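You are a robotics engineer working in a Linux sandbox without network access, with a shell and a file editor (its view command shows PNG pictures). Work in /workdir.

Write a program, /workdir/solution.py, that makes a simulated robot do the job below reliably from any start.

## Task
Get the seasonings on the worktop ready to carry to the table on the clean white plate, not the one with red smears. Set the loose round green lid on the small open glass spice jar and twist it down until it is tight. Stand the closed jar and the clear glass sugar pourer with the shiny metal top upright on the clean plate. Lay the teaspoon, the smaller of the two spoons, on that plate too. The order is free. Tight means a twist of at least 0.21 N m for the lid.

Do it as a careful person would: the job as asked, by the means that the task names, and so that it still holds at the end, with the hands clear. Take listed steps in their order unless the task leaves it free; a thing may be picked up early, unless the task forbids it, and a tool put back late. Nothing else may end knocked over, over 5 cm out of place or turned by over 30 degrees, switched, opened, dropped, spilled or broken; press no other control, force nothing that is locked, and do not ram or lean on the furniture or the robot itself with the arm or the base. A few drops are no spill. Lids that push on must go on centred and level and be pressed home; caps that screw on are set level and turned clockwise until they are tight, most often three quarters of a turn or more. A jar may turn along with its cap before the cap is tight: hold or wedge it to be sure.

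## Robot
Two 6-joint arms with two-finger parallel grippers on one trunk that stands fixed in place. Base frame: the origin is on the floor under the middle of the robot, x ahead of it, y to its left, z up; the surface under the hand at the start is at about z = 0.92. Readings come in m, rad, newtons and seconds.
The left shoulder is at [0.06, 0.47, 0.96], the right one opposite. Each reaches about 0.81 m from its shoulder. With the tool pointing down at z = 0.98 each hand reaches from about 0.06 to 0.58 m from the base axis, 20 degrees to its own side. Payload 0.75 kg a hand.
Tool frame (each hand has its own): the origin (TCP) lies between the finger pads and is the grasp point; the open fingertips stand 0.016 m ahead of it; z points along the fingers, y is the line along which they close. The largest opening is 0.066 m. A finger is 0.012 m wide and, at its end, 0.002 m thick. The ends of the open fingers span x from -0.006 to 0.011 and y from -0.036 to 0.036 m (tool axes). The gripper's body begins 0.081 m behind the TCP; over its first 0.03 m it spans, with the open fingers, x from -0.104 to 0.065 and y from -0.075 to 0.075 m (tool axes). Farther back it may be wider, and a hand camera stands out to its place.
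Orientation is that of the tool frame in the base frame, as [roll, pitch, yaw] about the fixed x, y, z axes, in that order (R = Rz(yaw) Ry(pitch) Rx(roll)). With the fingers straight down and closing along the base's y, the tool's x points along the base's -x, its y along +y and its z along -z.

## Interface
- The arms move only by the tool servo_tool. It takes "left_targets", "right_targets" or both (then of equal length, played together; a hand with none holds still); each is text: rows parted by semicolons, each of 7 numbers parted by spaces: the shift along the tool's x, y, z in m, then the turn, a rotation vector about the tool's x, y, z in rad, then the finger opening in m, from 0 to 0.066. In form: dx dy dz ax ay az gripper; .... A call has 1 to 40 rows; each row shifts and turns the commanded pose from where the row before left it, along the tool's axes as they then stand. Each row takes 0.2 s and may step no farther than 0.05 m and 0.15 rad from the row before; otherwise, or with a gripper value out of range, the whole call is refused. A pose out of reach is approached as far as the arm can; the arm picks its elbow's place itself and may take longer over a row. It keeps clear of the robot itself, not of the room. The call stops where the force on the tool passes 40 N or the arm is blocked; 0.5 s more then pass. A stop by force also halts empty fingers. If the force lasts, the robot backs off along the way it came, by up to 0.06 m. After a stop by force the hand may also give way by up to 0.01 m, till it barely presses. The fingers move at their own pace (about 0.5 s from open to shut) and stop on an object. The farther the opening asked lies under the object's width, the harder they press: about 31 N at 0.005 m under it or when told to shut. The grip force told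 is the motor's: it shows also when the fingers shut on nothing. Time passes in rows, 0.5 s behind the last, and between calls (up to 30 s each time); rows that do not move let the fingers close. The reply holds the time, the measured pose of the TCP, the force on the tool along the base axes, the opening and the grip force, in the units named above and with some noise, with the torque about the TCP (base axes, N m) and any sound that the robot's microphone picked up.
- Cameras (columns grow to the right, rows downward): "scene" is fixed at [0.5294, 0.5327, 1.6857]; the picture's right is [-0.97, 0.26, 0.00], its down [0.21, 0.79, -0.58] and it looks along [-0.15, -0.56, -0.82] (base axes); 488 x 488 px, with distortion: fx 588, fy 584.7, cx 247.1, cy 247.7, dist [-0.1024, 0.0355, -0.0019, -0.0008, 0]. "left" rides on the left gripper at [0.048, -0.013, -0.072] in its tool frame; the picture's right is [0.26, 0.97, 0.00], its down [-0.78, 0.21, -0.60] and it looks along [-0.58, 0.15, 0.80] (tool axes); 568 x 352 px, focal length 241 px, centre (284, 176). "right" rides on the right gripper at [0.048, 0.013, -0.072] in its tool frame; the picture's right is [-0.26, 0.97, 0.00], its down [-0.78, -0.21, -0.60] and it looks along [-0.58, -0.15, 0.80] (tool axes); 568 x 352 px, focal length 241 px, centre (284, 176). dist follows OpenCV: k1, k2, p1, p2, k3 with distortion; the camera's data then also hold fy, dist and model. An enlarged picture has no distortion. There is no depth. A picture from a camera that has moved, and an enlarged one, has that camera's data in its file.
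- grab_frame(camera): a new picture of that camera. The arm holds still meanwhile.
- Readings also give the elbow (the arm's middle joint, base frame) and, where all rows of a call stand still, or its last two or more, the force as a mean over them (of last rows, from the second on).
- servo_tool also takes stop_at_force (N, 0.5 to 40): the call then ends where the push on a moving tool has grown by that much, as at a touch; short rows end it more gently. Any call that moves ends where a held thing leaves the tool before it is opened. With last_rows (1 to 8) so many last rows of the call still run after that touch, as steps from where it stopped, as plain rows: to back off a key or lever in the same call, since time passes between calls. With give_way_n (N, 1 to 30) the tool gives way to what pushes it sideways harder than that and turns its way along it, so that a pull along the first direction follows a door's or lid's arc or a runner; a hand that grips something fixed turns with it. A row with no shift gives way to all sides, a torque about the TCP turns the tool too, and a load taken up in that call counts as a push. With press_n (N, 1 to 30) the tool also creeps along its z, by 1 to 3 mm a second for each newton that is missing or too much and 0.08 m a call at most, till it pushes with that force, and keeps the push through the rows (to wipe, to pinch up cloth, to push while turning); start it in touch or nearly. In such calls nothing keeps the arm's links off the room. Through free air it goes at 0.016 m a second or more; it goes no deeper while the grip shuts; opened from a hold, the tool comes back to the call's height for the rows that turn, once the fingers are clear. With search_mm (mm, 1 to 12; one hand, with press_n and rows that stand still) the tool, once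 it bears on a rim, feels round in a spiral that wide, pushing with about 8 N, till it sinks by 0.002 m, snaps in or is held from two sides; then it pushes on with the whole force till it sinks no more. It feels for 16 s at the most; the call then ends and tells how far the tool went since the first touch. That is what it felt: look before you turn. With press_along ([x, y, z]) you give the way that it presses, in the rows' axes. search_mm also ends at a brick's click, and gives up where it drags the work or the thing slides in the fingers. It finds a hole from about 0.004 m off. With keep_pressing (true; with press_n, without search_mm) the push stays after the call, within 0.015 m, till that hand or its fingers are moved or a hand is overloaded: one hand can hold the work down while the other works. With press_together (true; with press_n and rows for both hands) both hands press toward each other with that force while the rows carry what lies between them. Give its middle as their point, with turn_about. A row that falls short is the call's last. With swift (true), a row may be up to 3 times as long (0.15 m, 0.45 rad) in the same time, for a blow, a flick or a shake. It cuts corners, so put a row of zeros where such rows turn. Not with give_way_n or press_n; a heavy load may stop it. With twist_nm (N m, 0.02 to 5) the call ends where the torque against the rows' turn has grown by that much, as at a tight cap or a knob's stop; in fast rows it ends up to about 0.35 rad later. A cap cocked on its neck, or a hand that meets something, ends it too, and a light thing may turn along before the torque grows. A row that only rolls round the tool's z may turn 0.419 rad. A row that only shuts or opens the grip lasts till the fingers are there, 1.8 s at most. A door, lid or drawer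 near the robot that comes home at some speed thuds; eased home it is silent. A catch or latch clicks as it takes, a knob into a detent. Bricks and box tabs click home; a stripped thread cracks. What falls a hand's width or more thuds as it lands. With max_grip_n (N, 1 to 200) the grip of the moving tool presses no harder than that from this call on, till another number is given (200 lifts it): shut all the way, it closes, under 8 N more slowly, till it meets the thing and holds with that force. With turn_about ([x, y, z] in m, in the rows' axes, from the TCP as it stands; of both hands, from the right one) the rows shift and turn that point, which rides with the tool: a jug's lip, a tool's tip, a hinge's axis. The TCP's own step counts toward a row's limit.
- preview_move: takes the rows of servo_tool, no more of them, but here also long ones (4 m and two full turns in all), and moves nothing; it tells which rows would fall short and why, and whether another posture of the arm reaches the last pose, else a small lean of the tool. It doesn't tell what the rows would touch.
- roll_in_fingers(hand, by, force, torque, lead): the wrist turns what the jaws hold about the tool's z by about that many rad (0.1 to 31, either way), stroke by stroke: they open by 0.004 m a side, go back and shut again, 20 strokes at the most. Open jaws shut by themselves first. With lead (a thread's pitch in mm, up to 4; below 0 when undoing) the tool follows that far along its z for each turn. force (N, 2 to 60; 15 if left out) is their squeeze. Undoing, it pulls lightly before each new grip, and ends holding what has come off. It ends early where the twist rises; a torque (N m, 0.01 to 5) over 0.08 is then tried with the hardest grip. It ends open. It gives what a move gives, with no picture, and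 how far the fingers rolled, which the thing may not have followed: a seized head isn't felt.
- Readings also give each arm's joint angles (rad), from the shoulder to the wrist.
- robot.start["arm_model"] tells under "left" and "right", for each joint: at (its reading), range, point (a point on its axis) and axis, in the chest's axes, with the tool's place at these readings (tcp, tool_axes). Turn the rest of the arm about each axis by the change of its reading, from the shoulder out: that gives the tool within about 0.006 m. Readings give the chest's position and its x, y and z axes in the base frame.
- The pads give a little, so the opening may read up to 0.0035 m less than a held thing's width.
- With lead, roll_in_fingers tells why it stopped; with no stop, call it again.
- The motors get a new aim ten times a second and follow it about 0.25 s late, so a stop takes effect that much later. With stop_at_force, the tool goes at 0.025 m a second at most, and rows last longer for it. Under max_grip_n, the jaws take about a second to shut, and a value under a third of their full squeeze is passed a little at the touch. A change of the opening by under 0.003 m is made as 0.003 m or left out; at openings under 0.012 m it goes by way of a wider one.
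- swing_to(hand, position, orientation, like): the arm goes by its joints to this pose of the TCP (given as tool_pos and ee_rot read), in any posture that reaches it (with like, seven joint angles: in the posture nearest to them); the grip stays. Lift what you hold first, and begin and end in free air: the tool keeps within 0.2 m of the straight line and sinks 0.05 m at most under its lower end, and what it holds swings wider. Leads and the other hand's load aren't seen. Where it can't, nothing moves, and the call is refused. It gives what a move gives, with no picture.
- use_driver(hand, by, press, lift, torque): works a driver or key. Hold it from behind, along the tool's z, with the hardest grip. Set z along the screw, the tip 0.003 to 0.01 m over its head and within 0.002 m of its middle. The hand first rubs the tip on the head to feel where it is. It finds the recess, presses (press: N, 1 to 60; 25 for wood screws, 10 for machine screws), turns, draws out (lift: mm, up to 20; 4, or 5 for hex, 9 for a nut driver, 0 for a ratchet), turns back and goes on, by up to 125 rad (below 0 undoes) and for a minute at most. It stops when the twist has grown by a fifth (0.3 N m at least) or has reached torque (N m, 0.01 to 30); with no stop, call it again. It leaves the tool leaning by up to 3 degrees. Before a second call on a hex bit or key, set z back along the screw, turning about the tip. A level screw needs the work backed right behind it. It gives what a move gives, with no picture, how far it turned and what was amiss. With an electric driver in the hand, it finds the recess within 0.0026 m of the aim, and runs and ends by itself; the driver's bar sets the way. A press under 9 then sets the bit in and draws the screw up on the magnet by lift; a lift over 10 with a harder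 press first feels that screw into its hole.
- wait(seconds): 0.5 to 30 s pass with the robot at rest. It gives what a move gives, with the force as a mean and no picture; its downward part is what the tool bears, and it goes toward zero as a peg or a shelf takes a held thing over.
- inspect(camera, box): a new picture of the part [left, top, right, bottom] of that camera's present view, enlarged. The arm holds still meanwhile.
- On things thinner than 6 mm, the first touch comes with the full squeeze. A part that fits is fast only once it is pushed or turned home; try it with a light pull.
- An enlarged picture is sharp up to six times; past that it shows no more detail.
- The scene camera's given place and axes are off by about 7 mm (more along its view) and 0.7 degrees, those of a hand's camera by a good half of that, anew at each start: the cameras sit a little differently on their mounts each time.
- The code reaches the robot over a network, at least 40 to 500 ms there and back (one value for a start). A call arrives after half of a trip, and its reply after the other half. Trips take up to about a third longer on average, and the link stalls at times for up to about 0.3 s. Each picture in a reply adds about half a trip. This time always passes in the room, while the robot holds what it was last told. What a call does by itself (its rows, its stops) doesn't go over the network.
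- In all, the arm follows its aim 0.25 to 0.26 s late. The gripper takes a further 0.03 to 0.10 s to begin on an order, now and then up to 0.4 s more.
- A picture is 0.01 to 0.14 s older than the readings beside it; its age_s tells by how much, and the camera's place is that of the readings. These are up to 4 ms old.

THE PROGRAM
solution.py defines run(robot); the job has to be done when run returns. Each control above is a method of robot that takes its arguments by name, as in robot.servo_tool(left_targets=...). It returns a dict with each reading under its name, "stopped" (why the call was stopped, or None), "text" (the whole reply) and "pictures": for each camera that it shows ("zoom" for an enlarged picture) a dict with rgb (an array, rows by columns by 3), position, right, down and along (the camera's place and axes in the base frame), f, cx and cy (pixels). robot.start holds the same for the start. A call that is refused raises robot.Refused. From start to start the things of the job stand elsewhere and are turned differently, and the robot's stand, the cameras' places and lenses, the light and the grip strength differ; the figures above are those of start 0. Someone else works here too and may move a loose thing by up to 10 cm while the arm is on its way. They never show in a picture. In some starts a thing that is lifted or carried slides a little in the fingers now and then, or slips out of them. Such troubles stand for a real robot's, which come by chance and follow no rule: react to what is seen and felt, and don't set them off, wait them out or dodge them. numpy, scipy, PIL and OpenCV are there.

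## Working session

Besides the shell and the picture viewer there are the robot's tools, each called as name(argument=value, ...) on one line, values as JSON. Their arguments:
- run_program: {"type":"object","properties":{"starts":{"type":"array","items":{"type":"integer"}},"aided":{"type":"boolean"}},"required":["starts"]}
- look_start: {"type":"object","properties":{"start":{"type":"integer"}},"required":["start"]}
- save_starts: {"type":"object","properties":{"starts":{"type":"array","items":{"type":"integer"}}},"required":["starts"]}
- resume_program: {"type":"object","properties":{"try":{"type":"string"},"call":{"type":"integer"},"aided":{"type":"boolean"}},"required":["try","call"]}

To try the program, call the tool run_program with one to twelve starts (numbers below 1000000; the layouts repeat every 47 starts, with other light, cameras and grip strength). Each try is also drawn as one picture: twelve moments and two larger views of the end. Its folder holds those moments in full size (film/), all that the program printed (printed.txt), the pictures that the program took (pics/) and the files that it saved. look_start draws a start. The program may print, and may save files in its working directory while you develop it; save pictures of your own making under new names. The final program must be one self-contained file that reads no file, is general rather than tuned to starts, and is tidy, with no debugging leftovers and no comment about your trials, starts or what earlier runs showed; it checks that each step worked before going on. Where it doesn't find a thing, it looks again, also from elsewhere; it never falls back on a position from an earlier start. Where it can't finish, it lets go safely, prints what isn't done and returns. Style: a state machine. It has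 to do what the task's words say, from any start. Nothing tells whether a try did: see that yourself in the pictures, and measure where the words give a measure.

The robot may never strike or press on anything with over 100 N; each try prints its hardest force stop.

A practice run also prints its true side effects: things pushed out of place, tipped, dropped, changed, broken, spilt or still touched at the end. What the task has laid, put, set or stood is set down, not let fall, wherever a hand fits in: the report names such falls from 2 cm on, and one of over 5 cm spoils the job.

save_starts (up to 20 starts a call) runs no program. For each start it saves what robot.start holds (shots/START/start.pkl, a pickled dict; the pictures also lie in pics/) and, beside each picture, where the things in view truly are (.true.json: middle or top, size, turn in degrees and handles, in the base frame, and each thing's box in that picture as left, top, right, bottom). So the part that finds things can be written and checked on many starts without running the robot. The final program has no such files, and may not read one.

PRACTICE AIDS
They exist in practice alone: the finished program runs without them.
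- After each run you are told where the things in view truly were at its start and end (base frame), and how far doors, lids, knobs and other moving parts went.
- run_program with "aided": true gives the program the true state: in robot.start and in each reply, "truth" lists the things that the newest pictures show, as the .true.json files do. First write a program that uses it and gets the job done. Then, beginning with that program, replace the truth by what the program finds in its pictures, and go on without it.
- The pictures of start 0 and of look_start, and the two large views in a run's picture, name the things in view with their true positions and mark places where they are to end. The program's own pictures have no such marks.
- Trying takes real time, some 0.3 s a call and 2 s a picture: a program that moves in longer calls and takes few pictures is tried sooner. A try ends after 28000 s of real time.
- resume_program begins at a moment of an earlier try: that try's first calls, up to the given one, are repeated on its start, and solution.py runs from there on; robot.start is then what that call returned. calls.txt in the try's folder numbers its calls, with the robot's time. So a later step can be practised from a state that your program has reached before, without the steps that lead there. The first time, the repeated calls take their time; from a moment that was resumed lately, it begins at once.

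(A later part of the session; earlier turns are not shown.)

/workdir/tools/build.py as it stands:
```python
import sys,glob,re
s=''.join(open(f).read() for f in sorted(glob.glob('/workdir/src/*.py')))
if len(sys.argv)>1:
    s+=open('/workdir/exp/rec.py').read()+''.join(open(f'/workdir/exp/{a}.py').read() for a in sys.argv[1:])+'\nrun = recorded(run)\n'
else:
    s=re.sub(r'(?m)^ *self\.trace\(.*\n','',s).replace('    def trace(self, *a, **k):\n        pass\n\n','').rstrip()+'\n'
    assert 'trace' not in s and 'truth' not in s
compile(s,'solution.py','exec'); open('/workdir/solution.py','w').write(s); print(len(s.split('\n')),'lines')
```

```bash
cd /workdir && cat src/e_plan.py
```

```text
# ---------------------------------------------------------------- the scene

# Round things as stacks of cylinders: radius, top.
BODIES = {"plate": [(0.1, 0.02)], "lid": [(0.0193, 0.018)], "jar": [(0.0215, 0.083), (0.0193, 0.104)],
          "pourer": [(0.034, 0.1), (0.024, 0.117), (0.0135, 0.135)]}
LOW_THINGS = ("plate", "lid", "spoon")
PLATE_PROFILE = ([0.062, 0.1, 0.101], [0.006, 0.02, 0.0])
# Clutter counts as tall, but for the shallow blue dish.
CLUTTER_TOPS = np.array([0.1, 0.036])
LID_SEAT = 0.089


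def cylinders(name, frame):
    """A thing with its foot in this pose, as upright cylinders: x, y, radius, top."""
    if name == "spoon":
        along = apply(frame, SPOON[:, :1] * [1, 0, 0])
        return np.c_[along[:, :2], SPOON[:, 1] + 0.002, along[:, 2] + SPOON[:, 2] + 0.002]
    return np.array([[*frame[:2, 3], radius, frame[2, 3] + top] for radius, top in BODIES[name]])


def skin(name, frame):
    """Points all round a thing, from its foot to its top."""
    ring = np.array([heading(a) for a in np.linspace(0, 2 * np.pi, 4 if name == "spoon" else 16, endpoint=False)])
    return np.concatenate([[x, y, z] + radius * ring for x, y, radius, top in cylinders(name, frame)
                           for z in (frame[2, 3], top)])


class Scene:
    """Where the things of the job are, and what else stands on the worktop."""

    def __init__(self):
        self.places, self.capped = {}, False
        self.edge = 0.25
        self.crowding = np.zeros(SEARCH.shape + (2,), np.float32)

    def chart(self, views):
        """Takes whatever isn't bare wood, nor a thing of the job, for clutter."""
        views = [view.without([skin(name, self.frame(name)) for name in self.places]) for view in views]
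        seen = sum(v.from_above(v.clear, SEARCH) for v in views)
        wood = sum(v.from_above(v.clear * v.colours["wood"], SEARCH) for v in views)
        rows = wood.sum(1) / (seen.sum(1) + 1)
        front = max(range(8, 50), key=lambda i: rows[i:i + 6].min() - rows[i - 3:i].min())
        self.edge = SEARCH.place([front, 0])[0]
        taken = (wood < 0.7 * seen) & (seen > 1.5)
        taken[:front + 3] = False
        for x, y, radius, _ in self.solids():
            taken &= np.linalg.norm(SEARCH.points()[..., :2] - [x, y], axis=2) > radius + 0.015
        taken = ndimage.binary_opening(taken, np.ones((3, 3)))
        blue = sum(v.from_above(v.clear * v.colours["blue"], SEARCH, 0.022) for v in views) > 0.4 * seen + 0.5
        blue = ndimage.binary_closing(ndimage.binary_opening(blue, np.ones((2, 2))), np.ones((13, 13)))
        shallow = ndimage.distance_transform_edt(~blue) < 4.5
        tall = ndimage.binary_opening(taken & ~shallow, np.ones((3, 3)))
        for k, cells in enumerate((tall, taken)):
            self.crowding[..., k] = np.maximum(0.2 - SEARCH.step * (ndimage.distance_transform_edt(~cells) - 1), 0)

    def looks(self, name):
        return "closed jar" if name == "jar" and self.capped else name

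    def off_plate_centre(self, place):
        return np.linalg.norm(place[..., :2] - self.places["plate"][:2], axis=-1)

    def on_plate(self, name):
        """Whether the spoon lies within the plate's rim, or a round thing stands on its flat middle."""
        if name not in self.places or "plate" not in self.places:
            return False
        parts = cylinders(name, self.frame(name))
        limit = 0.102 if name == "spoon" else PLATE_PROFILE[0][0] + 0.55 * parts[0, 2]
        return (self.off_plate_centre(parts) + parts[:, 2]).max() < limit

    def shift(self, name, place):
        """Notes a thing's new place; the plate takes along what is on it."""
        if name == "plate":
            for other in list(filter(self.on_plate, self.places)):
                self.places[other] = self.places[other] + place - self.places["plate"]
        self.places[name] = place

    def rest(self, name, places):
        """How high over the worktop a thing's foot rests at each place, and the turn by which the plate makes it lean."""
        if name == "plate" or "plate" not in self.places or self.off_plate_centre(places).min() > 0.17:
            return np.zeros(len(places)), np.zeros((len(places), 3))
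        if name == "spoon":
            turns, along, arch, weight_at = places[:, 2], SPOON[:, 0], SPOON_ARCH, 0.015
        else:
            turns = np.arctan2(*(places - self.places["plate"]).T[1::-1])
            along, arch, weight_at = BODIES[name][0][0] * np.linspace(-1, 1, 21), 0.0, 0.0
        ways = np.c_[np.cos(turns), np.sin(turns), 0 * turns]
        ground = np.interp(self.off_plate_centre(places[:, None] + along[:, None] * ways[:, None]), *PLATE_PROFILE) - arch
        slopes = np.linspace(-0.5, 0.5, 51)
        floors = (ground[:, None] - np.outer(slopes, along)).max(2)
        lowest = (floors + weight_at * slopes + 1e-4 * slopes ** 2).argmin(1)
        return floors[np.arange(len(places)), lowest], np.arctan(slopes[lowest])[:, None] * np.cross(ways, UP)

    def frame(self, name, place=None):
        place = self.places[name] if place is None else place
        (floor,), (lean,) = self.rest(name, place[None])
        return pose([place[0], place[1], TABLE + floor], rot(lean) @ rot_z(place[2]))

    def match(self, name, places, views, gap):
        return match(self.looks(name), places, views, gap, *self.rest(name, places))

    def solids(self, skip=()):
        return np.concatenate([cylinders(name, self.frame(name)) for name in self.places if name not in skip]
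                              + [[[0, 0, 0, 0]]])

    def gap(self, points, solids):
        """The least distance from points to these cylinders or to the clutter."""
        points = points.reshape(-1, 3)
        points = points[points[:, 2] < TABLE + 0.2]
        if not len(points):
            return 0.1
        side = np.c_[np.hypot(points[:, :1] - solids[:, 0], points[:, 1:2] - solids[:, 1]) - solids[:, 2],
                     0.2 - sample(self.crowding, SEARCH.cells(points)[:, ::-1])]
        over = points[:, 2:] - np.r_[solids[:, 3], TABLE + CLUTTER_TOPS]
        return np.hypot(np.maximum(side, 0), np.maximum(over, 0)).min()


# ---------------------------------------------------------------- planning

def box_points(spans):
    axes = [np.linspace(low, high, int((high - low) / 0.022) + 2) for low, high in spans]
    return np.array(list(itertools.product(*axes)))


HAND_POINTS = np.concatenate([box_points(box) for box in HAND_BOXES])


def finger_points(opening):
    return np.array([[x, side * (opening / 2 + y), 0.016 - back] for back in np.linspace(0, 0.08, 8) for side in (-1, 1)
                     for x in (-0.001 - 0.16 * back, 0.01 + 0.33 * back) for y in (0, 0.002 + 0.42 * back)])


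def hold(point, pad, pitch, tilt=0.0, turn=0.0):
    """The tool's pose, in a thing's own axes, that brings a point between the pads to a point of the thing."""
    axes = rot([tilt, 0, 0]) @ tool_axes(turn, pitch)
    return pose(np.array(point) - axes @ pad, axes)


# The ways to hold each thing, with a cost for the less safe ones.
HOLDS = {
    "spoon": [(hold([-0.003, 0, 0.0105 + 0.03 * tilt ** 2], [0.0045, 0, 0.009], pitch, tilt, turn), pitch + 60 * tilt ** 2)
              for pitch in (0, 0.25, 0.5, 0.7) for tilt in (0, -0.15, 0.15, -0.3, 0.3) for turn in (0, np.pi)],
    "lid": [(hold([0, 0, 0.011], [0.0045, 0, 0.007], pitch), pitch) for pitch in (0, 0.25, 0.5, 0.65)],
    "jar": [(hold([0, 0, height], [0.0045, 0, 0.004], pitch), abs(pitch - 0.75))
            for height, pitch in ((0.07, 0.25), (0.064, 0.5), (0.06, 0.75), (0.06, 0.9), (0.06, 1.05), (0.064, 1.25))],
    "pourer": [(hold([0, 0, 0.1245 + min(0.012 / np.cos(pitch), 0.0075 / np.sin(pitch))], [0.0045, 0, 0.004], pitch),
                abs(pitch - 0.8)) for pitch in (0.5, 0.65, 0.8, 0.95, 1.1, 1.25, 1.4)],
}
CAP_HOLD = hold([0, 0, 0.005], [0, 0, 0.016], 0.0)
STEADY_HOLD = hold([0, 0, 0.068], [0.0045, 0, 0.006], 1.5)
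OPENINGS = {"spoon": 0.026, "lid": 0.054, "jar": OPEN, "pourer": 0.056}
LIFT = 0.016
TOO_COSTLY = 25.0
RELAY_REACH = {"spoon": 0.56, "jar": 0.66, "pourer": 0.66}


def risk(gap):
    return np.exp((0.01 - gap) / 0.005) if gap > 0.002 else np.inf


def strain(arm, *tools):
    """A cost for a run of poses near the end of an arm's reach or with its forearm rolled far; it mustn't flip over."""
    joints = [arm.solve(tool, 0.02) for tool in tools]
    if any(q is None for q in joints) or any(abs(a[3] - b[3]) > 1.6 for a, b in zip(joints, joints[1:])):
        return np.inf
    return max(0.25 * q[3] ** 2 + 0.02 * q[5] ** 2 + np.exp((0.74 - q[2]) / 0.1) for q in joints)


def above(arm, tool):
    """A pose over this one, and nearer to the shoulder if need be, with all of the hand higher than the things."""
    lowest = apply(tool, np.r_[HAND_POINTS, finger_points(OPEN)])[:, 2].min()
    for back in np.arange(0, 0.25, 0.02):
        high = shifted(tool, max(TABLE + 0.17 - lowest, 0) * UP - back * heading(arm.azimuth(tool[:3, 3])))
        if arm.solve(high, 0.04) is not None:
            return high
    return None


def stand_off(tool):
    """The pose from which the hand has its last look at a thing, and to which it first withdraws."""
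    return shifted(tool, 0.015 * UP - 0.045 * tool[:3, 2])


def between(a, b, count):
    step = difference(b, a)
    return [pose(a[:3, 3] + s * step[:3], rot(s * step[3:]) @ a[:3, :3]) for s in np.linspace(0, 1, count)]


class Move:
    """A plan to carry a thing: the arm, its hold, the two places, and the tool's poses on the way."""

    def __init__(self, cost, name=None, arm=None, grasp=None, start=None, goal=None, way=None):
        self.cost, self.name, self.arm, self.grasp = cost, name, arm, grasp
        self.start, self.goal, self.way = start, goal, way


class Planner:
    """Picks grasps and ways that keep a hand, and what it carries, clear of all else."""

    def __init__(self, scene, name):
        self.scene, self.name = scene, name
        self.others, self.tall = scene.solids([name]), scene.solids((name,) + LOW_THINGS)
        self.low = scene.solids([name, "jar", "pourer"])
        self.loose = scene.solids([name, "plate"])
        self.fingers = finger_points(OPENINGS[name])

    def hand_gap(self, tools, on_plate=False):
        body = np.array([apply(tool, HAND_POINTS) for tool in tools])
        fingers = np.array([apply(tool, self.fingers) for tool in tools])
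        return min(self.scene.gap(body, self.others), body[..., 2].min() - TABLE + 0.005,
                   self.scene.gap(fingers, self.loose if on_plate else self.others))

    def reach_cost(self, arm, place, grasp, bound=np.inf):
        """The cost of bringing the open hand down to a thing at a place, or up from it."""
        frame = self.scene.frame(self.name, place)
        tool = frame @ grasp
        cost = strain(arm, tool, shifted(tool, LIFT * UP))
        if cost < bound:
            near = stand_off(tool)
            high = above(arm, near)
            if high is None or strain(arm, tool, near, high) == np.inf:
                return np.inf
            tools = between(tool, near, 4)[:-1] + between(near, high, 5)
            cost += risk(self.hand_gap(tools, frame[2, 3] > TABLE))
        return cost

    def turned(self, arm, place, grasp):
        """A place with each turn that is worth trying: round things can be taken from any side."""
        if self.name == "spoon":
            return [place]
        wide = 2.0 if grasp[2, 2] < -0.99 else 1.0
        return [np.r_[place[:2], arm.azimuth(place) + turn] for turn in wide * np.linspace(-1, 1, 9)]

    def best_reaches(self, arm, goals, grasp, count):
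        """The cheapest few of (cost, place) for reaching the goals with a grasp."""
        best = []
        for place, extra in sorted(goals, key=lambda goal: goal[1]):
            bound = best[-1][0] if len(best) == count else TOO_COSTLY
            if extra > bound:
                break
            options = [(extra + self.reach_cost(arm, p, grasp, bound - extra), p) for p in self.turned(arm, place, grasp)]
            best = sorted(best + [min(options, key=lambda o: o[0])], key=lambda o: o[0])[:count]
        return [option for option in best if option[0] < TOO_COSTLY]

    def carry(self, arm, start, goal, grasp, bend):
        """A low way, bent sideways by `bend`, for carrying the thing: its cost and the tool's poses."""
        line = goal[:2] - start[:2]
        length = np.linalg.norm(line) + 1e-6
        lean = np.arctan2(-grasp[1, 0], -grasp[0, 0])
        turns = [wrap(p[2] + lean - arm.azimuth(p)) for p in (start, goal)]
        shares = np.linspace(0, 1, int(max(length / 0.015, abs(turns[1] - turns[0]) / 0.2)) + 2)
        route = (start[:2] + np.outer(shares, line)
                 + np.outer(bend * np.sin(np.pi * shares), [-line[1], line[0]]) / length)
        frames = [pose([*xy, TABLE], rot_z(arm.azimuth(xy) + turn - lean))
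                  for xy, turn in zip(route, np.interp(shares, [0, 1], turns))]
        skins = np.array([skin(self.name, frame) for frame in frames])
        over = np.hypot(skins[..., :1] - self.low[:, 0], skins[..., 1:2] - self.low[:, 1]).min(1) < self.low[:, 2] + 0.012
        ground = np.where(over, self.low[:, 3] - TABLE, 0).max(1)
        heights = LIFT + (ground - 0.6 * np.linalg.norm(route[:, None] - route, axis=2)).max(1)
        heights = np.maximum(heights, 0.03 * (self.name in LOW_THINGS))
        way = [shifted(frame, height * UP) @ grasp for frame, height in zip(frames, heights)]
        cost = strain(arm, *way) + length + 4 * abs(bend)
        cost += 30 * max(self.scene.edge + 0.03 - route[:, 0].min(), 0)
        if cost < np.inf:
            cost += risk(min(self.hand_gap(way), self.scene.gap(skins + heights[:, None, None] * UP, self.tall)))
        return cost, way

    def deliver(self, arm, start, grasp, ends, cost=0.0, bound=TOO_COSTLY):
        """The best move of a thing that is held at `start` to one of the ends (cost, place)."""
        best = Move(bound)
        for put_cost, goal in ends:
            for bend in (0, 0.03, -0.03, 0.06, -0.06, 0.1, -0.1, 0.15, -0.15):
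                if cost + put_cost + 4 * abs(bend) < best.cost:
                    carry_cost, way = self.carry(arm, start, goal, grasp, bend)
                    if cost + put_cost + carry_cost < best.cost:
                        best = Move(cost + put_cost + carry_cost, self.name, arm, grasp, start, goal, way)
        return best

    def picks(self, arms, holds):
        """All that can take the thing where it is, as (cost, arm, number of the hold, place), the cheapest first."""
        picks = [(extra + self.reach_cost(arm, place, grasp), arm, k, place)
                 for arm in arms for k, (grasp, extra) in enumerate(holds)
                 for place in self.turned(arm, self.scene.places[self.name], grasp)]
        return sorted((pick for pick in picks if pick[0] < TOO_COSTLY), key=lambda pick: pick[0])

    def move(self, arms, goals, bound=TOO_COSTLY):
        """The best move of the thing to one of the goals (place, cost); its arm is None if there is none."""
        best, ends, holds = Move(bound), {}, HOLDS[self.name]
        least = min([extra for _, extra in goals], default=np.inf)
        for cost, arm, k, place in self.picks(arms, holds)[:30]:
            if cost + least < best.cost:
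                if (arm, k) not in ends:
                    ends[arm, k] = self.best_reaches(arm, goals, holds[k][0], 3)
                move = self.deliver(arm, place, holds[k][0], ends[arm, k], cost, best.cost)
                best = move if move.arm else best
        return best


def plate_goals(scene, name):
    """Places on the plate for a thing, with costs, that leave room for those still to come."""
    centre = scene.places["plate"] * [1, 1, 0]
    if name == "spoon":
        # Its bowl points to the jar's side, as the jar is the slimmer neighbour.
        return [(centre + 0.047 * heading(np.pi + side) + (side + turn) * UP, abs(side - 0.2) + 0.6 * (turn < 0))
                for side in np.linspace(-0.8, 1.0, 10) for turn in (np.pi / 2, -np.pi / 2)]
    spots = {}
    for thing in ("jar", "pourer"):
        radius = BODIES[thing][0][0]
        places = np.array([centre + (reach - radius) * heading(a) for reach in (0.05, 0.055, 0.06, 0.065)
                           for a in np.linspace(0, 2 * np.pi, 24, endpoint=False)])
        solids = scene.solids(["plate", "jar", "pourer"] if name == "jar" else ["plate", "pourer"])
        gaps = (np.linalg.norm(places[:, None, :2] - solids[:, :2], axis=2) - solids[:, 2]).min(1) - radius
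        slope = np.maximum(scene.off_plate_centre(places) + radius + 0.007 - PLATE_PROFILE[0][0], 0) / radius
        spots[thing] = places, np.array([risk(gap + 0.002) for gap in gaps]) + 6 * slope ** 2
    places, costs = spots[name]
    if name == "jar":
        others, other_costs = spots["pourer"]
        gaps = np.linalg.norm(places[:, None] - others, axis=2) - BODIES["jar"][0][0] - BODIES["pourer"][0][0]
        other_costs = other_costs + 25 * np.linalg.norm(others[:, :2] - scene.places["pourer"][:2], axis=1)
        costs = costs + (np.vectorize(risk, otypes=[float])(gaps) + other_costs - other_costs.min()).min(1)
    return [(place, cost) for place, cost in zip(places, costs) if cost < costs.min() + 2]


def free_spots(scene, name):
    """Places on the bare worktop for a thing, with a cost for near neighbours and for the worktop's edge."""
    spots, solids = [], scene.solids([name])
    turns = np.arange(12) * np.pi / 6 if name == "spoon" else [0.0]
    for x, y, turn in itertools.product(scene.edge + np.arange(0.05, 0.28, 0.025), np.arange(-0.35, 0.16, 0.025), turns):
        parts = cylinders(name, pose([x, y, TABLE], rot_z(turn)))
        gap = scene.gap(np.insert(parts[:, :2], 2, TABLE, 1), solids) - parts[:, 2].max()
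        if gap > 0.015 and parts[:, 0].min() > scene.edge + 0.005:
            spots.append((np.array([x, y, turn]), 0.02 / gap + 0.04 / (x - scene.edge)))
    return spots


def steady_cost(scene, left, place):
    """The cost of the left hand's level hold on the jar at a place, and the tool's pose for it."""
    tool = scene.frame("jar", np.r_[place[:2], left.azimuth(place)]) @ STEADY_HOLD
    if strain(left, tool) == np.inf:
        return np.inf, tool
    near = stand_off(tool)
    tools = between(tool, near, 3) + between(near, shifted(near, 0.15 * UP), 6)
    points = np.array([apply(t, np.r_[HAND_POINTS, finger_points(OPEN)]) for t in tools])
    return strain(left, tool) + risk(scene.gap(points, scene.solids(["jar"]))), tool


def work_cost(scene, left, right, place):
    """How well a place suits the jar while the left hand steadies it and the right one screws the lid on."""
    top = pose([place[0], place[1], TABLE + LID_SEAT], rot_z(right.azimuth(place))) @ CAP_HOLD
    cost = strain(right, shifted(top, 0.03 * UP))
    if cost < np.inf:
        solids = scene.solids(["jar"])
        sweep = np.array([apply(top @ pose(axes=rot_z(a)), finger_points(OPEN)) for a in np.linspace(0, np.pi, 7)])
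        cost += risk(scene.gap(sweep, solids) - 0.005) + steady_cost(scene, left, place)[0]
        if "lid" in scene.places:
            to_lid = (scene.places["lid"] - place) * [1, 1, 0]
            cost += risk(np.linalg.norm(to_lid) - 0.07) + risk(0.03 + to_lid @ heading(left.azimuth(place)))
        cost += strain(left, scene.frame("jar", np.r_[place[:2], left.azimuth(place)]) @ HOLDS["jar"][3][0])
    return cost + 0.04 / max(place[0] - scene.edge, 0.001)


def work_spots(scene, left, right):
    return [(place, cost + work_cost(scene, left, right, place)) for place, cost in free_spots(scene, "jar")]


def relay_spots(scene, left, name):
    """Free places from which the left hand can take a thing more easily than from where it is."""
    def effort(place):
        askew = abs(np.sin(place[2] - left.azimuth(place))) if name == "spoon" else 0.0
        return np.exp((left.reach(place) - RELAY_REACH[name]) / 0.05) * (1 + askew) + askew

    limit = min(effort(scene.places[name]) - 1, 8)
    return [(place, cost + effort(place)) for place, cost in free_spots(scene, name) if effort(place) < limit]


def spots_apart(scene, left, right, name, neighbour, least):
    """Free places for a thing at least so far from its neighbour, with a cost if they hinder the closing of the jar."""
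    later, spots = copy.deepcopy(scene), []
    later.places = {other: place for other, place in scene.places.items() if other not in (name, neighbour)}
    bench = min(work_spots(later, left, right), key=lambda spot: spot[1])[0]
    for place, cost in free_spots(scene, name):
        distance = np.linalg.norm((place - scene.places[neighbour])[:2])
        if distance > least:
            later.places[name] = place
            spot, limit = (place, 2) if name == "jar" else (bench, 10)
            hindrance = 0 if scene.capped else min(work_cost(later, left, right, spot), limit)
            spots.append((place, cost + 0.2 / distance + hindrance))
    return spots


def lid_spots(scene, right):
    """Free places to the right of the jar where the right hand can take the lid from straight above."""
    return [(place, cost + 5 * abs(right.reach(place) - 0.42)) for place, cost in free_spots(scene, "lid")
            if right.reach(place) < 0.52 and place[1] < min(scene.places["jar"][1] - 0.1, -0.2)]
```

```bash
cd /workdir && sed -n 1,300p src/f_job.py
```

```text
# ---------------------------------------------------------------- seeing and handling

# Poses of the hands for looking: azimuth toward the middle, reach, height, pitch, roll.
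SURVEY = [(0.45, 0.32, 1.19, 0.0, -0.6), (0.57, 0.44, 1.13, 0.0, -1.6), (0.9, 0.42, 1.19, 0.15, -0.6),
          (1.05, 0.48, 1.13, 0.17, 0.0), (0.85, 0.51, 1.19, 0.5, 0.4), (0.75, 0.56, 1.13, 0.5, -0.2),
          (0.75, 0.45, 1.12, 0.0, 0.6), (0.5, 0.42, 1.19, 0.15, 1.2), (0.7, 0.36, 1.12, 0.6, 0.0)]
PARKED = (0.9, 0.19, 1.27, 0.45, 0.25)
THINGS = ("plate", "jar", "pourer", "lid", "spoon")
WEIGHTS = {"spoon": 0.02, "lid": 0.01, "jar": 0.1, "pourer": 0.25}
WIDTHS = {"spoon": (0.0011, 0.012), "lid": (0.031, 0.043), "jar": (0.036, 0.047), "pourer": (0.015, 0.036)}
# How far from its last place the teaspoon is sought: a spoon beyond that is the other one.
STRAY = {"spoon": 0.22}
# A jar that has slid down in the fingers would push the plate: it is checked at these distances from the plate's middle.
RIM_STOPS = (0.09, 0.135)
SLIDES = np.arange(0, 0.042, 0.002)


class Trouble(Exception):
    """A step didn't work out as planned."""


def station(arm, azimuth, reach, height, pitch, roll):
    side = 1 if arm.side == "left" else -1
    position = SHOULDER[arm.side] * [1, 1, 0] + reach * heading(-side * azimuth) + height * UP
    return pose(position, tool_axes(-side * azimuth, pitch, side * roll))


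class Worker:
    """The two arms and the cameras, with what they know of the scene: finds things and moves them."""

    def __init__(self, robot):
        self.robot = robot
        self.arms = self.left, self.right = Arm(robot, "left"), Arm(robot, "right")
        self.camera, self.scene = SceneCamera(), Scene()
        self.held = None
        self.doubts = {}
        self.false_alarms = collections.Counter()
        self.viewpoints = itertools.cycle([0.0, 0.12, -0.12])

    def trace(self, *a, **k):
        pass

    def look(self, owner, around=None, radius=0.0, arms=None):
        """A view without what the arms cover; enlarged to a radius round a place, if one is given."""
        if around is None:
            picture = self.robot.grab_frame(camera=owner.side)["pictures"][owner.side]
        else:
            ring = [[*around[:2], TABLE] + radius * heading(a) + rise * UP for a in range(7) for rise in (0, 0.1)]
            picture = self.robot.inspect(camera=owner.side, box=owner.plain_view.box_round(ring))["pictures"]["zoom"]
        hulls = [hull for arm in arms or self.arms
                 for hull in arm.finger_hulls() + ([] if arm is owner else arm.body_hulls())]
        view = View(owner, picture, hulls, around is not None)
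        if around is None:
            owner.plain_view = view
        return view

    def watch(self, place, radius):
        """Enlarged views of a place from the scene camera and from the parked hands."""
        owners = [self.camera] * self.camera.trusted + list(filter(self.is_parked, self.arms))
        return [self.look(owner, place, radius) for owner in owners]

    def look_round(self):
        """Views of the worktop from the hands' stations, which differ each time, and from the scene camera."""
        views, turn = [], next(self.viewpoints)
        for arm in self.arms:
            for azimuth, *rest in SURVEY:
                self.travel(arm, station(arm, azimuth + turn, *rest))
                views.append(self.look(arm))
            self.park(arm)
        self.look(self.camera)
        return views + self.watch([0.45, 0.0], 0.3)

    def unblocked(self, views, name, place):
        """The views without the parts where other things stand in front of this one."""
        middle = np.array([place[0], place[1], TABLE])
        frames = {other: self.scene.frame(other) for other in ("jar", "pourer") if other in self.scene.places}
        if self.held:
            frames[self.held.name] = self.held.arm.tool @ np.linalg.inv(self.held.grasp)
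        frames.pop(name, None)
        return [view.without([skin(other, frame) for other, frame in frames.items() if name == "plate"
                              or np.linalg.norm(frame[:3, 3] - view.eye) < np.linalg.norm(middle - view.eye)])
                for view in views]

    def search(self, name, views, near, within):
        """The score and the place of the best match for a thing, on the worktop or on the plate.

        A match that the cameras barely see counts less, and the expected place counts a little more."""
        scene, kind, fits = self.scene, self.scene.looks(name), []
        turns = (-1, 0, 1) if name == "spoon" else (0,)
        places = [near] + best_few(hints(kind, views, near, within, 0.0), lambda p: match(kind, p, views, 0.006)[0])
        if name != "plate" and "plate" in scene.places and scene.off_plate_centre(near) < within + 0.08:
            places += best_few(hints(kind, views, scene.places["plate"], 0.13, 0.008),
                               lambda p: scene.match(name, p, views, 0.006)[0])
        for place in places:
            clear = self.unblocked(views, name, place)
            place = refine(place, lambda p, gap: scene.match(name, p, clear, gap)[0], turns)
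            (score,), (seen,) = scene.match(name, place[None], clear, 0.004)
            fits.append((score * min(seen / 2.5, 1) * (place[0] > scene.edge), place))
        return max(fits, key=lambda fit: fit[0] + 0.1 * (fit is fits[0]))

    def review(self, arm, focus, skip=None):
        """Checks the things against new pictures; tells whether all are where they were."""
        scene, views, same = self.scene, self.watch(focus, 0.17) + [self.look(arm)], True
        for name in [name for name in THINGS if name in scene.places]:
            old = scene.places[name]
            clear = self.unblocked(views, name, old)
            (score,), (seen,) = scene.match(name, old[None], clear, 0.004)
            self.trace("review", thing=name, seen=seen, score=score, place=old)
            if seen < 0.5 or score > (0.12 if scene.on_plate(name) else 0.55) or name == skip:
                continue
            margin = 0.15 * (1 + self.false_alarms[name])
            better, new = self.search(name, clear, old, 0.13)
            if better > max(SURE[name], score + margin) and np.linalg.norm((new - old)[:2]) > 0.007:
                self.trace("moved", thing=name, score=score, new=better, shift=(new - old) * 1000)
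                scene.shift(name, new)
            elif score > 0.25 - margin:
                continue
            self.doubts[name], same = old, False
        return same

    def go(self, arm, targets, pace):
        if not arm.glide(targets, pace):
            raise Trouble(f"the {arm.side} arm was stopped: {arm.reply['stopped']}")

    def travel(self, arm, target):
        """Goes up and then over the things to a pose."""
        if target is None or arm.solve(target) is None:
            raise Trouble(f"the place is out of the {arm.side} arm's reach")
        high = above(arm, arm.tool)
        if high is not None and high[2, 3] > arm.tool[2, 3] + 0.01:
            self.go(arm, [high], 0.025)
        arm.grip = OPEN
        arm.anchor()
        if not arm.swing(target):
            raise Trouble(f"the {arm.side} arm was stopped: {arm.reply['stopped']}")

    def is_parked(self, arm):
        return np.linalg.norm(difference(station(arm, *PARKED), arm.tool)[:3]) < 0.04

    def park(self, *arms):
        for arm in arms:
            if not self.is_parked(arm):
                self.travel(arm, station(arm, *PARKED))

    def approach(self, arm, tool, skip=None):
        """Brings a hand to its stand-off before a grasp; tells whether all is still as it was planned for."""
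        near = stand_off(tool)
        self.travel(arm, above(arm, near))
        if not self.review(arm, tool[:3, 3], skip):
            return False
        self.go(arm, [near], 0.02)
        return self.review(arm, tool[:3, 3], skip)

    def take(self, name, arm, grasp, place):
        """Closes a hand on a thing from its stand-off."""
        tool = self.scene.frame(name, place) @ grasp
        arm.grip = OPENINGS[name]
        self.go(arm, [tool @ pose([0, 0, -0.02]), tool], 0.008)
        miss = arm.settle(tool)
        self.trace("at grasp", thing=name, miss=difference(arm.tool, tool), place=place)
        if miss > 0.005:
            raise Trouble(f"the hand didn't get to the {name}")
        arm.set_grip(0)
        self.trace("shut", thing=name, width=arm.width, miss=difference(arm.tool, tool))
        self.check_hold(name, arm)

    def pick_up(self, move):
        self.take(move.name, move.arm, move.grasp, move.start)
        self.held, move.arm.load = move, WEIGHTS[move.name]
        del self.scene.places[move.name]

    @staticmethod
    def holds(name, arm):
        return WIDTHS[name][0] < arm.width < WIDTHS[name][1]

    def check_hold(self, name, arm):
        if not self.holds(name, arm):
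            raise Trouble(f"the {name} isn't in the fingers as it should be")

    def release(self, arm, opening):
        arm.load = 0.0
        arm.set_grip(opening)
        self.go(arm, [arm.tool @ pose([0, 0, -0.02]), stand_off(arm.tool)], 0.01)

    def allow_for_slide(self):
        """Sees whether the held jar has slid down in the fingers, and raises the rest of its way by as much."""
        move = self.held
        foot = (move.arm.tool @ np.linalg.inv(move.grasp))[:3, 3]
        views = self.watch(foot, 0.12) + [self.look(move.arm)]
        scores = np.array([match(self.scene.looks("jar"), foot[None] * [1, 1, 0], views, 0.003, floor)[0][0]
                           for floor in foot[2] - TABLE - SLIDES])
        slide = SLIDES[scores.argmax()]
        self.trace("slide", thing="jar", slide=slide, best=scores.max(), none=scores[:3].max())
        if slide < 0.007 or scores.max() < scores[:3].max() + 0.03:
            return False
        move.grasp, move.way = shifted(move.grasp, slide * UP), [shifted(tool, slide * UP) for tool in move.way]
        return True

    def carry_along(self, way):
        """Carries the held thing; the jar with stops before and on the plate's rim."""
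        move, legs = self.held, [way]
        if move.name == "jar":
            feet = (np.array(way) @ np.linalg.inv(move.grasp))[:, :3, 3]
            legs = np.split(way, np.flatnonzero(np.diff(np.digitize(self.scene.off_plate_centre(feet), RIM_STOPS))) + 1)
        for leg in legs:
            self.go(move.arm, leg, 0.012)
            self.check_hold(move.name, move.arm)
            if move.name == "jar" and self.allow_for_slide() and leg is not legs[-1]:
                raise Trouble("the jar has slid in the fingers")

    def carry_to(self, goals):
        """Carries the held thing along its way, and on to another goal if the things there have moved."""
        move = part = self.held
        for _ in range(3):
            self.carry_along(part.way)
            self.trace("carried", thing=move.name, width=move.arm.width, miss=difference(move.arm.tool, part.way[-1]))
            if self.review(move.arm, part.goal):
                return part.goal
            planner = Planner(self.scene, move.name)
            part = planner.deliver(move.arm, part.goal, move.grasp, planner.best_reaches(move.arm, goals(), move.grasp, 3))
            if part.arm is None:
                break
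            move.way = move.way + part.way
        raise Trouble(f"there is no way to set the {move.name} down")

    def set_down(self, place):
        name, arm = self.held.name, self.held.arm
        tool = self.scene.frame(name, place) @ self.held.grasp
        self.go(arm, [shifted(tool, 0.008 * UP)], 0.006)
        arm.settle(shifted(tool, 0.008 * UP), 0.002)
        arm.glide([shifted(tool, -0.003 * UP)], 0.003)
        self.trace("down", thing=name, width=arm.width, miss=difference(arm.tool, tool))
        self.scene.places[name], self.doubts[name], self.held = place, place, None
        self.release(arm, OPENINGS[name])
        self.trace("placed", thing=name, goal=place)

    def let_go(self):
        """Takes a held thing back the way it came and sets it down, then takes both hands away."""
        move = self.held
        if move and self.holds(move.name, move.arm):
            here = np.argmin([np.linalg.norm(tool[:3, 3] - move.arm.tool[:3, 3]) for tool in move.way])
            self.go(move.arm, move.way[here::-1], 0.012)
            self.set_down(move.start)
        elif move:
            self.scene.places[move.name], self.held = move.arm.tool[:3, 3] * [1, 1, 0], None
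            move.arm.load = 0.0
        for arm in (self.right, self.left):
            arm.anchor()
            if arm.tool[2, 3] < TABLE + 0.17:
                self.release(arm, max(arm.grip, min(arm.width + 0.02, OPEN)))
            self.park(arm)

    def transfer(self, name, goals, arms, bound=TOO_COSTLY):
        """Carries a thing to one of the goals; tells whether there was a way to try it."""
        move = Planner(self.scene, name).move(arms, goals(), bound)
        self.trace("plan", thing=name, cost=move.cost, arm=move.arm and move.arm.side, goal=move.goal, grasp=move.grasp)
        if move.arm is None:
            return False
        self.park(self.right if move.arm is self.left else self.left)
        if self.approach(move.arm, self.scene.frame(name, move.start) @ move.grasp):
            self.pick_up(move)
            self.set_down(self.carry_to(goals))
        return True

    def bring(self, name, goals):
        """One move toward a thing's goals: straight there, nearer to the left hand, or a neighbour out of the way."""
        scene = self.scene
        for bound in (5.0, 10.0, TOO_COSTLY):
            if self.transfer(name, goals, self.arms, bound):
                return
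            if name in RELAY_REACH and self.transfer(name, lambda: relay_spots(scene, self.left, name), self.arms, bound):
                return
        near = [(np.linalg.norm((place - scene.places[name])[:2]), other) for other, place in scene.places.items()
                if other not in (name, "plate") and not scene.on_plate(other)]
        for distance, other in sorted(near):
            if distance < 0.25 and self.transfer(
                    other, lambda: spots_apart(scene, *self.arms, other, name, distance + 0.06), self.arms):
                return
        raise Trouble(f"there is no free way for the {name}")


# ---------------------------------------------------------------- the job

# While it turns the lid, the right hand keeps its fingers this far round from the left hand's housing.
FINGER_BERTH = 0.7
# Torques (N m) beyond that of the free thread: the lid begins to bind, is tight, and is well past that.
BINDING, TIGHT, VERY_TIGHT = 0.11, 0.23, 0.36
# A lid that is tight after a smaller turn than this is cocked on the neck.
LEAST_TWIST = 3.0
# Heights at which the lid's lower edge may be while it is on the jar; over the last one it rests on the rim.
LID_HEIGHTS, LID_HIGH = np.arange(0.085, 0.105, 0.001), 0.0965
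# The left hand's pads centre the jar between them; along its fingers, the lid is tried at these offsets.
SEAT_OFFSETS = (0.0, 0.0, 0.005, -0.005, 0.01, -0.01)
# A lid that is pressed on sinks this far below the rim when it tips over the edge, and when it goes round the neck.
TIPPED, SEATED = 0.004, 0.0095
# How often a state may be entered.
PATIENCE = collections.defaultdict(lambda: 8, survey=3, choose=80, look_again=40, ready_jar=16, seat_lid=20, twist_lid=20)


class Job(Worker):
```

```bash
cd /workdir && sed -n 300,570p src/f_job.py
```

```text
class Job(Worker):
    """The state machine: each state is a method that does one step and returns the next state."""

    def __init__(self, robot):
        super().__init__(robot)
        self.visits = collections.Counter()
        self.lid_move, self.seat_offsets = None, iter(())
        self.torques, self.turned, self.tight = [0.08] * 3, 0.0, False

    def stroke(self):
        """The right wrist's angle at the start of a stroke on the lid, and the stroke's length."""
        jar = self.scene.places["jar"]
        start = self.right.azimuth(jar) - self.left.azimuth(jar) - np.pi / 2 + FINGER_BERTH
        return start, min(np.pi - 2 * FINGER_BERTH, JOINT_HIGH[5] - 0.15 - start)

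    def cap_pose(self, place, floor, turn=0.0):
        """The right hand's pose for a lid at a place and height, so far into a stroke."""
        axes = rot_z(self.right.azimuth(place) - self.stroke()[0] - turn)
        return pose([place[0], place[1], TABLE + floor], axes) @ CAP_HOLD

    def look_at_neck(self):
        """Views of the jar's top from the left hand and from the right one."""
        self.left.note(self.right.reply)
        return [self.look(self.left), self.look(self.right, arms=[self.right])]

    def see_lid(self, views, place, floors):
        """Finds the lid over the jar: its place and height."""
        score, seen_at, floor = fit_lid(place, views, floors)
        self.trace("lid", thing="lid", score=score, shift=(seen_at - place) * 1000, floor=floor, place=seen_at)
        if score < 0.15:
            raise Trouble("the lid isn't where it should be")
        return seen_at, floor

    def undone(self):
        """The parts of the job that are still to do, in their order, by the state that does each."""
        parts = {"lay_spoon": ("the teaspoon on the plate", self.scene.on_plate("spoon")),
                 "ready_jar": ("the lid tight on the jar", self.scene.capped and self.tight),
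                 "stand_jar": ("the jar on the plate", self.scene.on_plate("jar")),
                 "stand_pourer": ("the sugar pourer on the plate", self.scene.on_plate("pourer"))}
        return {state: words for state, (words, done) in parts.items() if not done}

    def survey(self):
        """Calibrates arms and cameras, finds the things and charts the clutter."""
        self.park(*self.arms)
        views = self.look_round()
        calibrated = calibrate(views, self.arms)
        # From far off and low down the grain doesn't show: such a scene camera can't be calibrated, and is left out.
        if calibrated and sum(view.matches for view in views if view.owner is self.camera) < 50:
            self.camera.trusted, views = False, [view for view in views if view.owner is not self.camera]
        self.scene.places = {}
        for name in THINGS:
            score, place = self.search(name, views, np.array([0.45, 0, 0]), 1.0)
            self.trace("found", thing=name, score=score, place=place)
            if score > SURE[name]:
                self.scene.places[name] = place
        self.scene.chart(views)
        self.trace("surveyed", ok=calibrated)
        return "choose" if calibrated and len(self.scene.places) == len(THINGS) else "survey"

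    def choose(self):
        if self.doubts:
            return "look_again"
        return next(iter(self.undone()), "check")

    def look_again(self):
        """Finds the things whose places are in doubt, from the parked hands or else from all stations."""
        scene, all_round = self.scene, None
        self.park(*self.arms)
        for name in [name for name in THINGS if name in self.doubts]:
            old, hint = self.doubts[name], scene.places[name]
            views = self.watch(hint, 0.15)
            score, place = self.search(name, views, hint, 0.13)
            self.trace("again", thing=name, score=score, shift=(place - hint) * 1000, place=place)
            if score < SURE[name] + 0.06:
                all_round = all_round or self.look_round()
                score, place = max((score, place), self.search(name, all_round + views, hint, STRAY.get(name, 1.0)),
                                   key=lambda fit: fit[0])
                self.trace("again", thing=name, score=score, shift=(place - hint) * 1000, place=place)
            if score < SURE[name]:
                print(f"The {name} can't be found, or it doesn't stand upright.")
                del scene.places[name]
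                return "finish"
            scene.places[name] = place
            del self.doubts[name]
            if old is not hint:
                self.false_alarms[name] += np.linalg.norm((place - old)[:2]) < 0.005
        return "choose"

    def lay_spoon(self):
        self.bring("spoon", lambda: plate_goals(self.scene, "spoon"))
        return "choose"

    def ready_jar(self):
        """Brings jar and lid to places where both hands can work on them."""
        scene = self.scene
        here = work_cost(scene, *self.arms, scene.places["jar"])
        if here > min([cost for _, cost in work_spots(scene, *self.arms)], default=0) + (3.0 if scene.capped else 1.0):
            self.bring("jar", lambda: work_spots(scene, *self.arms))
        elif not scene.capped and (here > 6 or not Planner(scene, "lid").picks([self.right], [(CAP_HOLD, TOO_COSTLY - 6)])):
            self.bring("lid", lambda: lid_spots(scene, self.right))
        else:
            return "steady_jar"
        return "choose"

    def steady_jar(self):
        """The left hand takes hold of the jar where it stands."""
        self.park(self.right)
        place = self.scene.places["jar"]
        if not self.approach(self.left, steady_cost(self.scene, self.left, place)[1]):
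            return "choose"
        self.take("jar", self.left, STEADY_HOLD, np.r_[place[:2], self.left.azimuth(place)])
        self.scene.places["jar"] = place = (self.left.tool @ np.linalg.inv(STEADY_HOLD))[:3, 3] * [1, 1, 0]
        if not self.scene.capped:
            return "take_lid"
        self.travel(self.right, self.cap_pose(place, 0.15))
        self.right.grip = OPENINGS["lid"]
        return "twist_lid"

    def take_lid(self):
        planner, arm, jar = Planner(self.scene, "lid"), self.right, self.scene.places["jar"]
        planner.others = np.r_[planner.others, np.insert(apply(self.left.tool, HAND_POINTS), 2, 0.005, 1)]
        picks = planner.picks([arm], [(CAP_HOLD, 0.0)])
        if not picks or work_cost(self.scene, self.left, arm, jar) > TOO_COSTLY:
            raise Trouble("the lid can't be taken where it lies now")
        tool = self.scene.frame("lid", picks[0][3]) @ CAP_HOLD
        if not self.approach(arm, tool, skip="jar"):
            return "recover"
        over = self.cap_pose(jar, 0.118)
        high = shifted(tool, (over[2, 3] - tool[2, 3]) * UP)
        while arm.solve(high, 0.04) is None and arm.reach(high[:3, 3]) > 0.4:
            high = shifted(high, -0.01 * heading(arm.azimuth(high[:3, 3])))
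        self.lid_move = Move(0.0, "lid", arm, CAP_HOLD, picks[0][3], jar, [shifted(tool, LIFT * UP), high, over])
        self.pick_up(self.lid_move)
        self.go(arm, self.lid_move.way, 0.014)
        self.seat_offsets = iter(SEAT_OFFSETS)
        return "seat_lid"

    def seat_lid(self):
        """Centres the lid over the jar and presses it down round the neck."""
        arm, offset = self.right, next(self.seat_offsets, None)
        if offset is None:
            raise Trouble("the lid doesn't go over the jar's neck")
        jar = self.scene.places["jar"] + offset * self.left.tool[:3, 2] * [1, 1, 0]
        self.go(arm, [self.cap_pose(jar, 0.11)], 0.006)
        self.check_hold("lid", arm)
        lid, views = (arm.tool @ np.linalg.inv(CAP_HOLD))[:3, 3], self.look_at_neck()
        place, floor = self.see_lid(views, lid * [1, 1, 0], lid[2] - TABLE + np.arange(-0.006, 0.004, 0.001))
        jar = find_neck(jar, views[0])
        aim = shifted(arm.tool, np.r_[(jar - place)[:2], 0.104 - floor])
        self.go(arm, [aim], 0.004)
        arm.settle(aim, 0.0009)
        self.trace("over", thing="lid", miss=difference(arm.tool, aim))
        sank = arm.seek()
        self.trace("sought", thing="lid", miss=difference(arm.tool, aim), sank=sank)
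        self.check_hold("lid", arm)
        depth = max(sank, aim[2, 3] - arm.tool[2, 3] - 0.005)
        seated = depth > SEATED
        arm.anchor()
        if seated:
            self.scene.places["jar"], self.scene.capped = jar, True
            arm.grip, arm.load, self.held, self.turned = OPENINGS["lid"], 0.0, None, 0.0
        # Pressing may have left the command far below the hand: it rises till it is free to be anchored.
        for high in [shifted(arm.tool, rise * UP) for rise in (0.03, 0.055, 0.08, 0.105)]:
            self.go(arm, [high], 0.005)
            arm.anchor()
            if not arm.adrift:
                break
        if TIPPED < depth <= SEATED:
            raise Trouble("the lid has tipped in the fingers")
        return "twist_lid" if seated else "seat_lid"

    def grip_lid(self, turn=0.0):
        """Closes the right hand on the lid that is on the jar; tells whether the lid sits down on the neck."""
        arm, jar = self.right, self.scene.places["jar"]
        self.go(arm, [self.cap_pose(jar, LID_SEAT + 0.012, turn)], 0.015)
        place, floor = self.see_lid(self.look_at_neck(), jar, LID_HEIGHTS)
        tool = self.cap_pose(place, floor if floor > LID_HIGH else LID_SEAT, turn)
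        self.go(arm, [tool], 0.005)
        arm.settle(tool, 0.001)
        arm.set_grip(0)
        self.check_hold("lid", arm)
        return floor < LID_HIGH

    def leave_lid(self):
        self.right.set_grip(OPENINGS["lid"])
        self.go(self.right, [shifted(self.right.tool, 0.016 * UP)], 0.008)

    def twist_lid(self):
        """One stroke of the wrist, clockwise, that ends early when the lid is tight."""
        arm, room, twists, firm = self.right, self.stroke()[1], [], False
        if not self.grip_lid() and self.turned < LEAST_TWIST:
            return "undo_lid"
        arm.glide([shifted(arm.tool, -0.003 * UP)], 0.003)
        while room > 0.02 and not firm:
            binding = self.torques[-1] - np.median(self.torques) > BINDING
            step = min(0.05 if binding or not twists else 0.2, room)
            self.torques.append(arm.roll(step))
            room, self.turned = room - step, self.turned + step
            twists.append(self.torques[-1] - np.median(self.torques))
            firm = min(twists[-2:]) > VERY_TIGHT or (len(twists) > 9 and np.median(twists[-9:]) > TIGHT)
        self.trace("stroke", thing="lid", torques=[int(100 * t) for t in self.torques[-len(twists):]], turned=self.turned)
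        if firm and self.turned < LEAST_TWIST:
            return "undo_lid"
        self.leave_lid()
        if not firm:
            return "twist_lid"
        self.tight = True
        self.park(arm)
        self.release(self.left, OPEN)
        self.doubts["jar"] = self.scene.places["jar"]
        return "choose"

    def undo_lid(self):
        """Turns back a lid that binds too early or rests on the rim, and lifts it off for another try."""
        arm = self.right
        while self.turned > 0:
            back = min(self.turned + 0.3, self.stroke()[1])
            self.leave_lid()
            self.grip_lid(back)
            arm.roll(-back)
            self.turned -= back - 0.2
        self.held, self.scene.capped, self.torques = self.lid_move, False, [0.08] * 3
        self.go(arm, [shifted(arm.tool, 0.022 * UP)], 0.004)
        return "seat_lid"

    def stand_jar(self):
        self.bring("jar", lambda: plate_goals(self.scene, "jar"))
        return "choose"

    def stand_pourer(self):
        self.bring("pourer", lambda: plate_goals(self.scene, "pourer"))
        return "choose"

    def recover(self):
        """Lets go of everything, sees whether the lid is on the jar, and doubts every place."""
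        scene = self.scene
        self.let_go()
        if len(scene.places) + scene.capped < len(THINGS):
            return "survey"
        if not self.tight:
            jar = scene.places["jar"]
            lid = scene.places.pop("lid", jar)
            scene.capped = fit_lid(jar, self.watch(jar, 0.1), LID_HEIGHTS)[0] > SURE["lid"]
            if not scene.capped:
                scene.places["lid"] = lid
        self.doubts = {name: self.doubts.get(name, place) for name, place in scene.places.items()}
        return "choose"

    def check(self):
        """A last look at the plate and all that is on it."""
        self.doubts = dict(self.scene.places)
        return "choose" if self.look_again() == "choose" and self.undone() else "finish"

    def work(self, state="survey"):
        while state != "finish" and self.visits[state] < PATIENCE[state]:
            self.trace("state", state=state)
            self.visits[state] += 1
            try:
                state = getattr(self, state)()
            except Exception as trouble:
                self.trace("trouble", text=__import__("traceback").format_exc())
                print(f"In {state}: {trouble}.")
                state = "recover"
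        with contextlib.suppress(Trouble, self.robot.Refused):
            self.let_go()
        for words in self.undone().values():
            print(f"Not done: {words}.")


def run(robot):
    Job(robot).work()
```

```bash
cd /workdir && cat /tmp/p.py; python3 /tmp/p.py runs/050_start140 252 267 left; python3 /tmp/p.py runs/050_start140 297 301 left; python3 tools/tr.py runs/050_start187 | grep -n -B4 -A3 "40 N"
```

```text
import pickle,numpy as np,sys
np.set_printoptions(suppress=True,linewidth=220,precision=3)
L=pickle.load(open(sys.argv[1]+'/log.pkl','rb')); n=0
lo,hi,side=int(sys.argv[2]),int(sys.argv[3]),sys.argv[4]
for name,k,r in L[1:]:
    if name=='mark': continue
    n+=1
    if lo<=n<=hi and side+'_tool_pos' in r:
        rows=len(k.get(side+'_targets','').split(';'))
        print(n,name[:5],rows,'%.1f'%r['clock'],np.array(r[side+'_tool_pos']),'F',np.round(r[side+'_contact_force'],0),'q',np.delete(r[side+'_joint angles'],2),'w%.1f'%(1e3*r[side+'_gripper_width']),(r['stopped'] or '')[:18])
252 servo 2 416.4 [ 0.65  -0.017  1.055] F [ 5. -2.  6.] q [ 0.691  0.88   0.73  -0.03   0.155 -0.005] w55.9 
253 servo 2 417.5 [ 0.649 -0.018  1.046] F [-9.  6.  2.] q [ 0.691  0.89   0.731 -0.007  0.159 -0.035] w55.9 
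254 servo 2 418.8 [ 0.649 -0.019  1.044] F [-11.  10.   2.] q [ 0.693  0.892  0.731 -0.028  0.159 -0.014] w24.0 
255 servo 29 420.9 [ 0.646 -0.021  1.051] F [-27.  24.  -8.] q [ 0.7    0.885  0.716 -0.017  0.194 -0.019] w23.8 stopped in row 8 (
256 swing 1 421.8 [ 0.646 -0.021  1.045] F [ 4. -2.  6.] q [ 0.698  0.892  0.716 -0.017  0.197 -0.021] w23.8 
257 servo 29 424.0 [ 0.64  -0.018  1.049] F [-25.  23.  -7.] q [ 0.702  0.846  0.792 -0.045  0.155  0.009] w23.8 stopped in row 8 (
258 swing 1 424.9 [ 0.641 -0.018  1.045] F [10. -7.  8.] q [ 0.7    0.853  0.792 -0.051  0.154  0.014] w23.8 
259 servo 28 427.0 [ 0.64  -0.018  1.049] F [-25.  24.  -6.] q [ 0.702  0.845  0.796 -0.023  0.157 -0.017] w23.8 stopped in row 7 (
260 swing 1 427.9 [ 0.64  -0.018  1.045] F [-8.  6.  4.] q [ 0.7    0.85   0.796 -0.024  0.157 -0.017] w23.8 
261 servo 28 430.0 [ 0.642 -0.017  1.049] F [-26.  21.  -7.] q [ 0.695  0.852  0.782  0.033  0.166 -0.079] w23.8 stopped in row 7 (
262 swing 1 430.9 [ 0.643 -0.016  1.045] F [ 8. -5.  8.] q [ 0.693  0.857  0.782  0.03   0.168 -0.077] w23.8 
263 servo 28 432.9 [ 0.637 -0.018  1.051] F [-24.  23.  -6.] q [ 0.703  0.833  0.813 -0.063  0.152  0.017] w23.8 stopped in row 7 (
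264 swing 1 433.9 [ 0.639 -0.017  1.045] F [-4.  3.  4.] q [ 0.702  0.84   0.813 -0.068  0.154  0.026] w23.8 
265 servo 28 436.0 [ 0.634 -0.019  1.053] F [-24.  21.  -7.] q [ 0.705  0.82   0.831  0.005  0.141 -0.051] w23.8 stopped in row 8 (
266 swing 1 436.9 [ 0.636 -0.018  1.045] F [ 3. -0.  5.] q [ 0.703  0.833  0.829 -0.002  0.145 -0.042] w23.8 
267 servo 6 438.8 [ 0.647 -0.018  1.061] F [-29.  23.  -8.] q [ 0.695  0.869  0.723 -0.033  0.187 -0.003] w23.8 
297 servo 11 474.7 [ 0.651 -0.018  1.048] F [-26.  22.  -4.] q [ 0.689  0.897  0.717 -0.003  0.161 -0.038] w55.7 
298 servo 2 476.5 [ 0.652 -0.018  1.048] F [-17.  14.   0.] q [ 0.691  0.902  0.702 -0.035  0.176 -0.009] w23.8 
299 servo 30 483.3 [ 0.381 -0.051  1.06 ] F [ 11. -20.  -6.] q [ 1.018  0.3    1.714 -0.012 -0.234 -0.03 ] w22.8 
60-233 374s plan pourer cost=5.0 None goal=None None
61-233 374s plan pourer cost=4.716 left goal=[385. -50. -58.] p1.40
62-243 389s at grasp pourer miss=[-0.9 -0.9  0.1 -0.1  0.3  0. ] err=[ 1.3 -0.5]
63-244 390s shut pourer width=24.9 miss=[-0.  -1.   0.4 -0.3  0.2 -0.1]
64:245 servo_tool >> stopped in row 8 (left hand): the force on the tool passed its limit at 40 N (the readings are from after the stop); the commanded pose is now the measured one
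65-247 400s carried pourer width=24.8 miss=[ 0.5 -0.3 -2.4  0.3  0.1  0.2]
66-253 404s down pourer width=24.8 miss=[-0.7  1.   0.7 -0.7 -0.1  0.1]
67-255 408s placed pourer goal=[385. -50. -58.] z67 tilt 0
```

```bash
cd /workdir && python3 tools/build.py && cp solution.py final_v2.py && rm -rf src_ctx11 && cp -r src src_ctx11 && python3 -m pyflakes solution.py 2>/dev/null; python3 -c "import ast;ast.parse(open('solution.py').read())"; wc -l solution.py; grep -n "trace\|open(\|pickle\|truth\|print(" solution.py; python3 -c "print([(n,n%47) for n in (6015,6022,6030,6037,6044,6051,6058,6065,6072,6079,6086,6093)])"
```

```text
1698 lines
1697 solution.py
1511:                print(f"The {name} can't be found, or it doesn't stand upright.")
1688:                print(f"In {state}: {trouble}.")
1693:            print(f"Not done: {words}.")
[(6015, 46), (6022, 6), (6030, 14), (6037, 21), (6044, 28), (6051, 35), (6058, 42), (6065, 2), (6072, 9), (6079, 16), (6086, 23), (6093, 30)]
```

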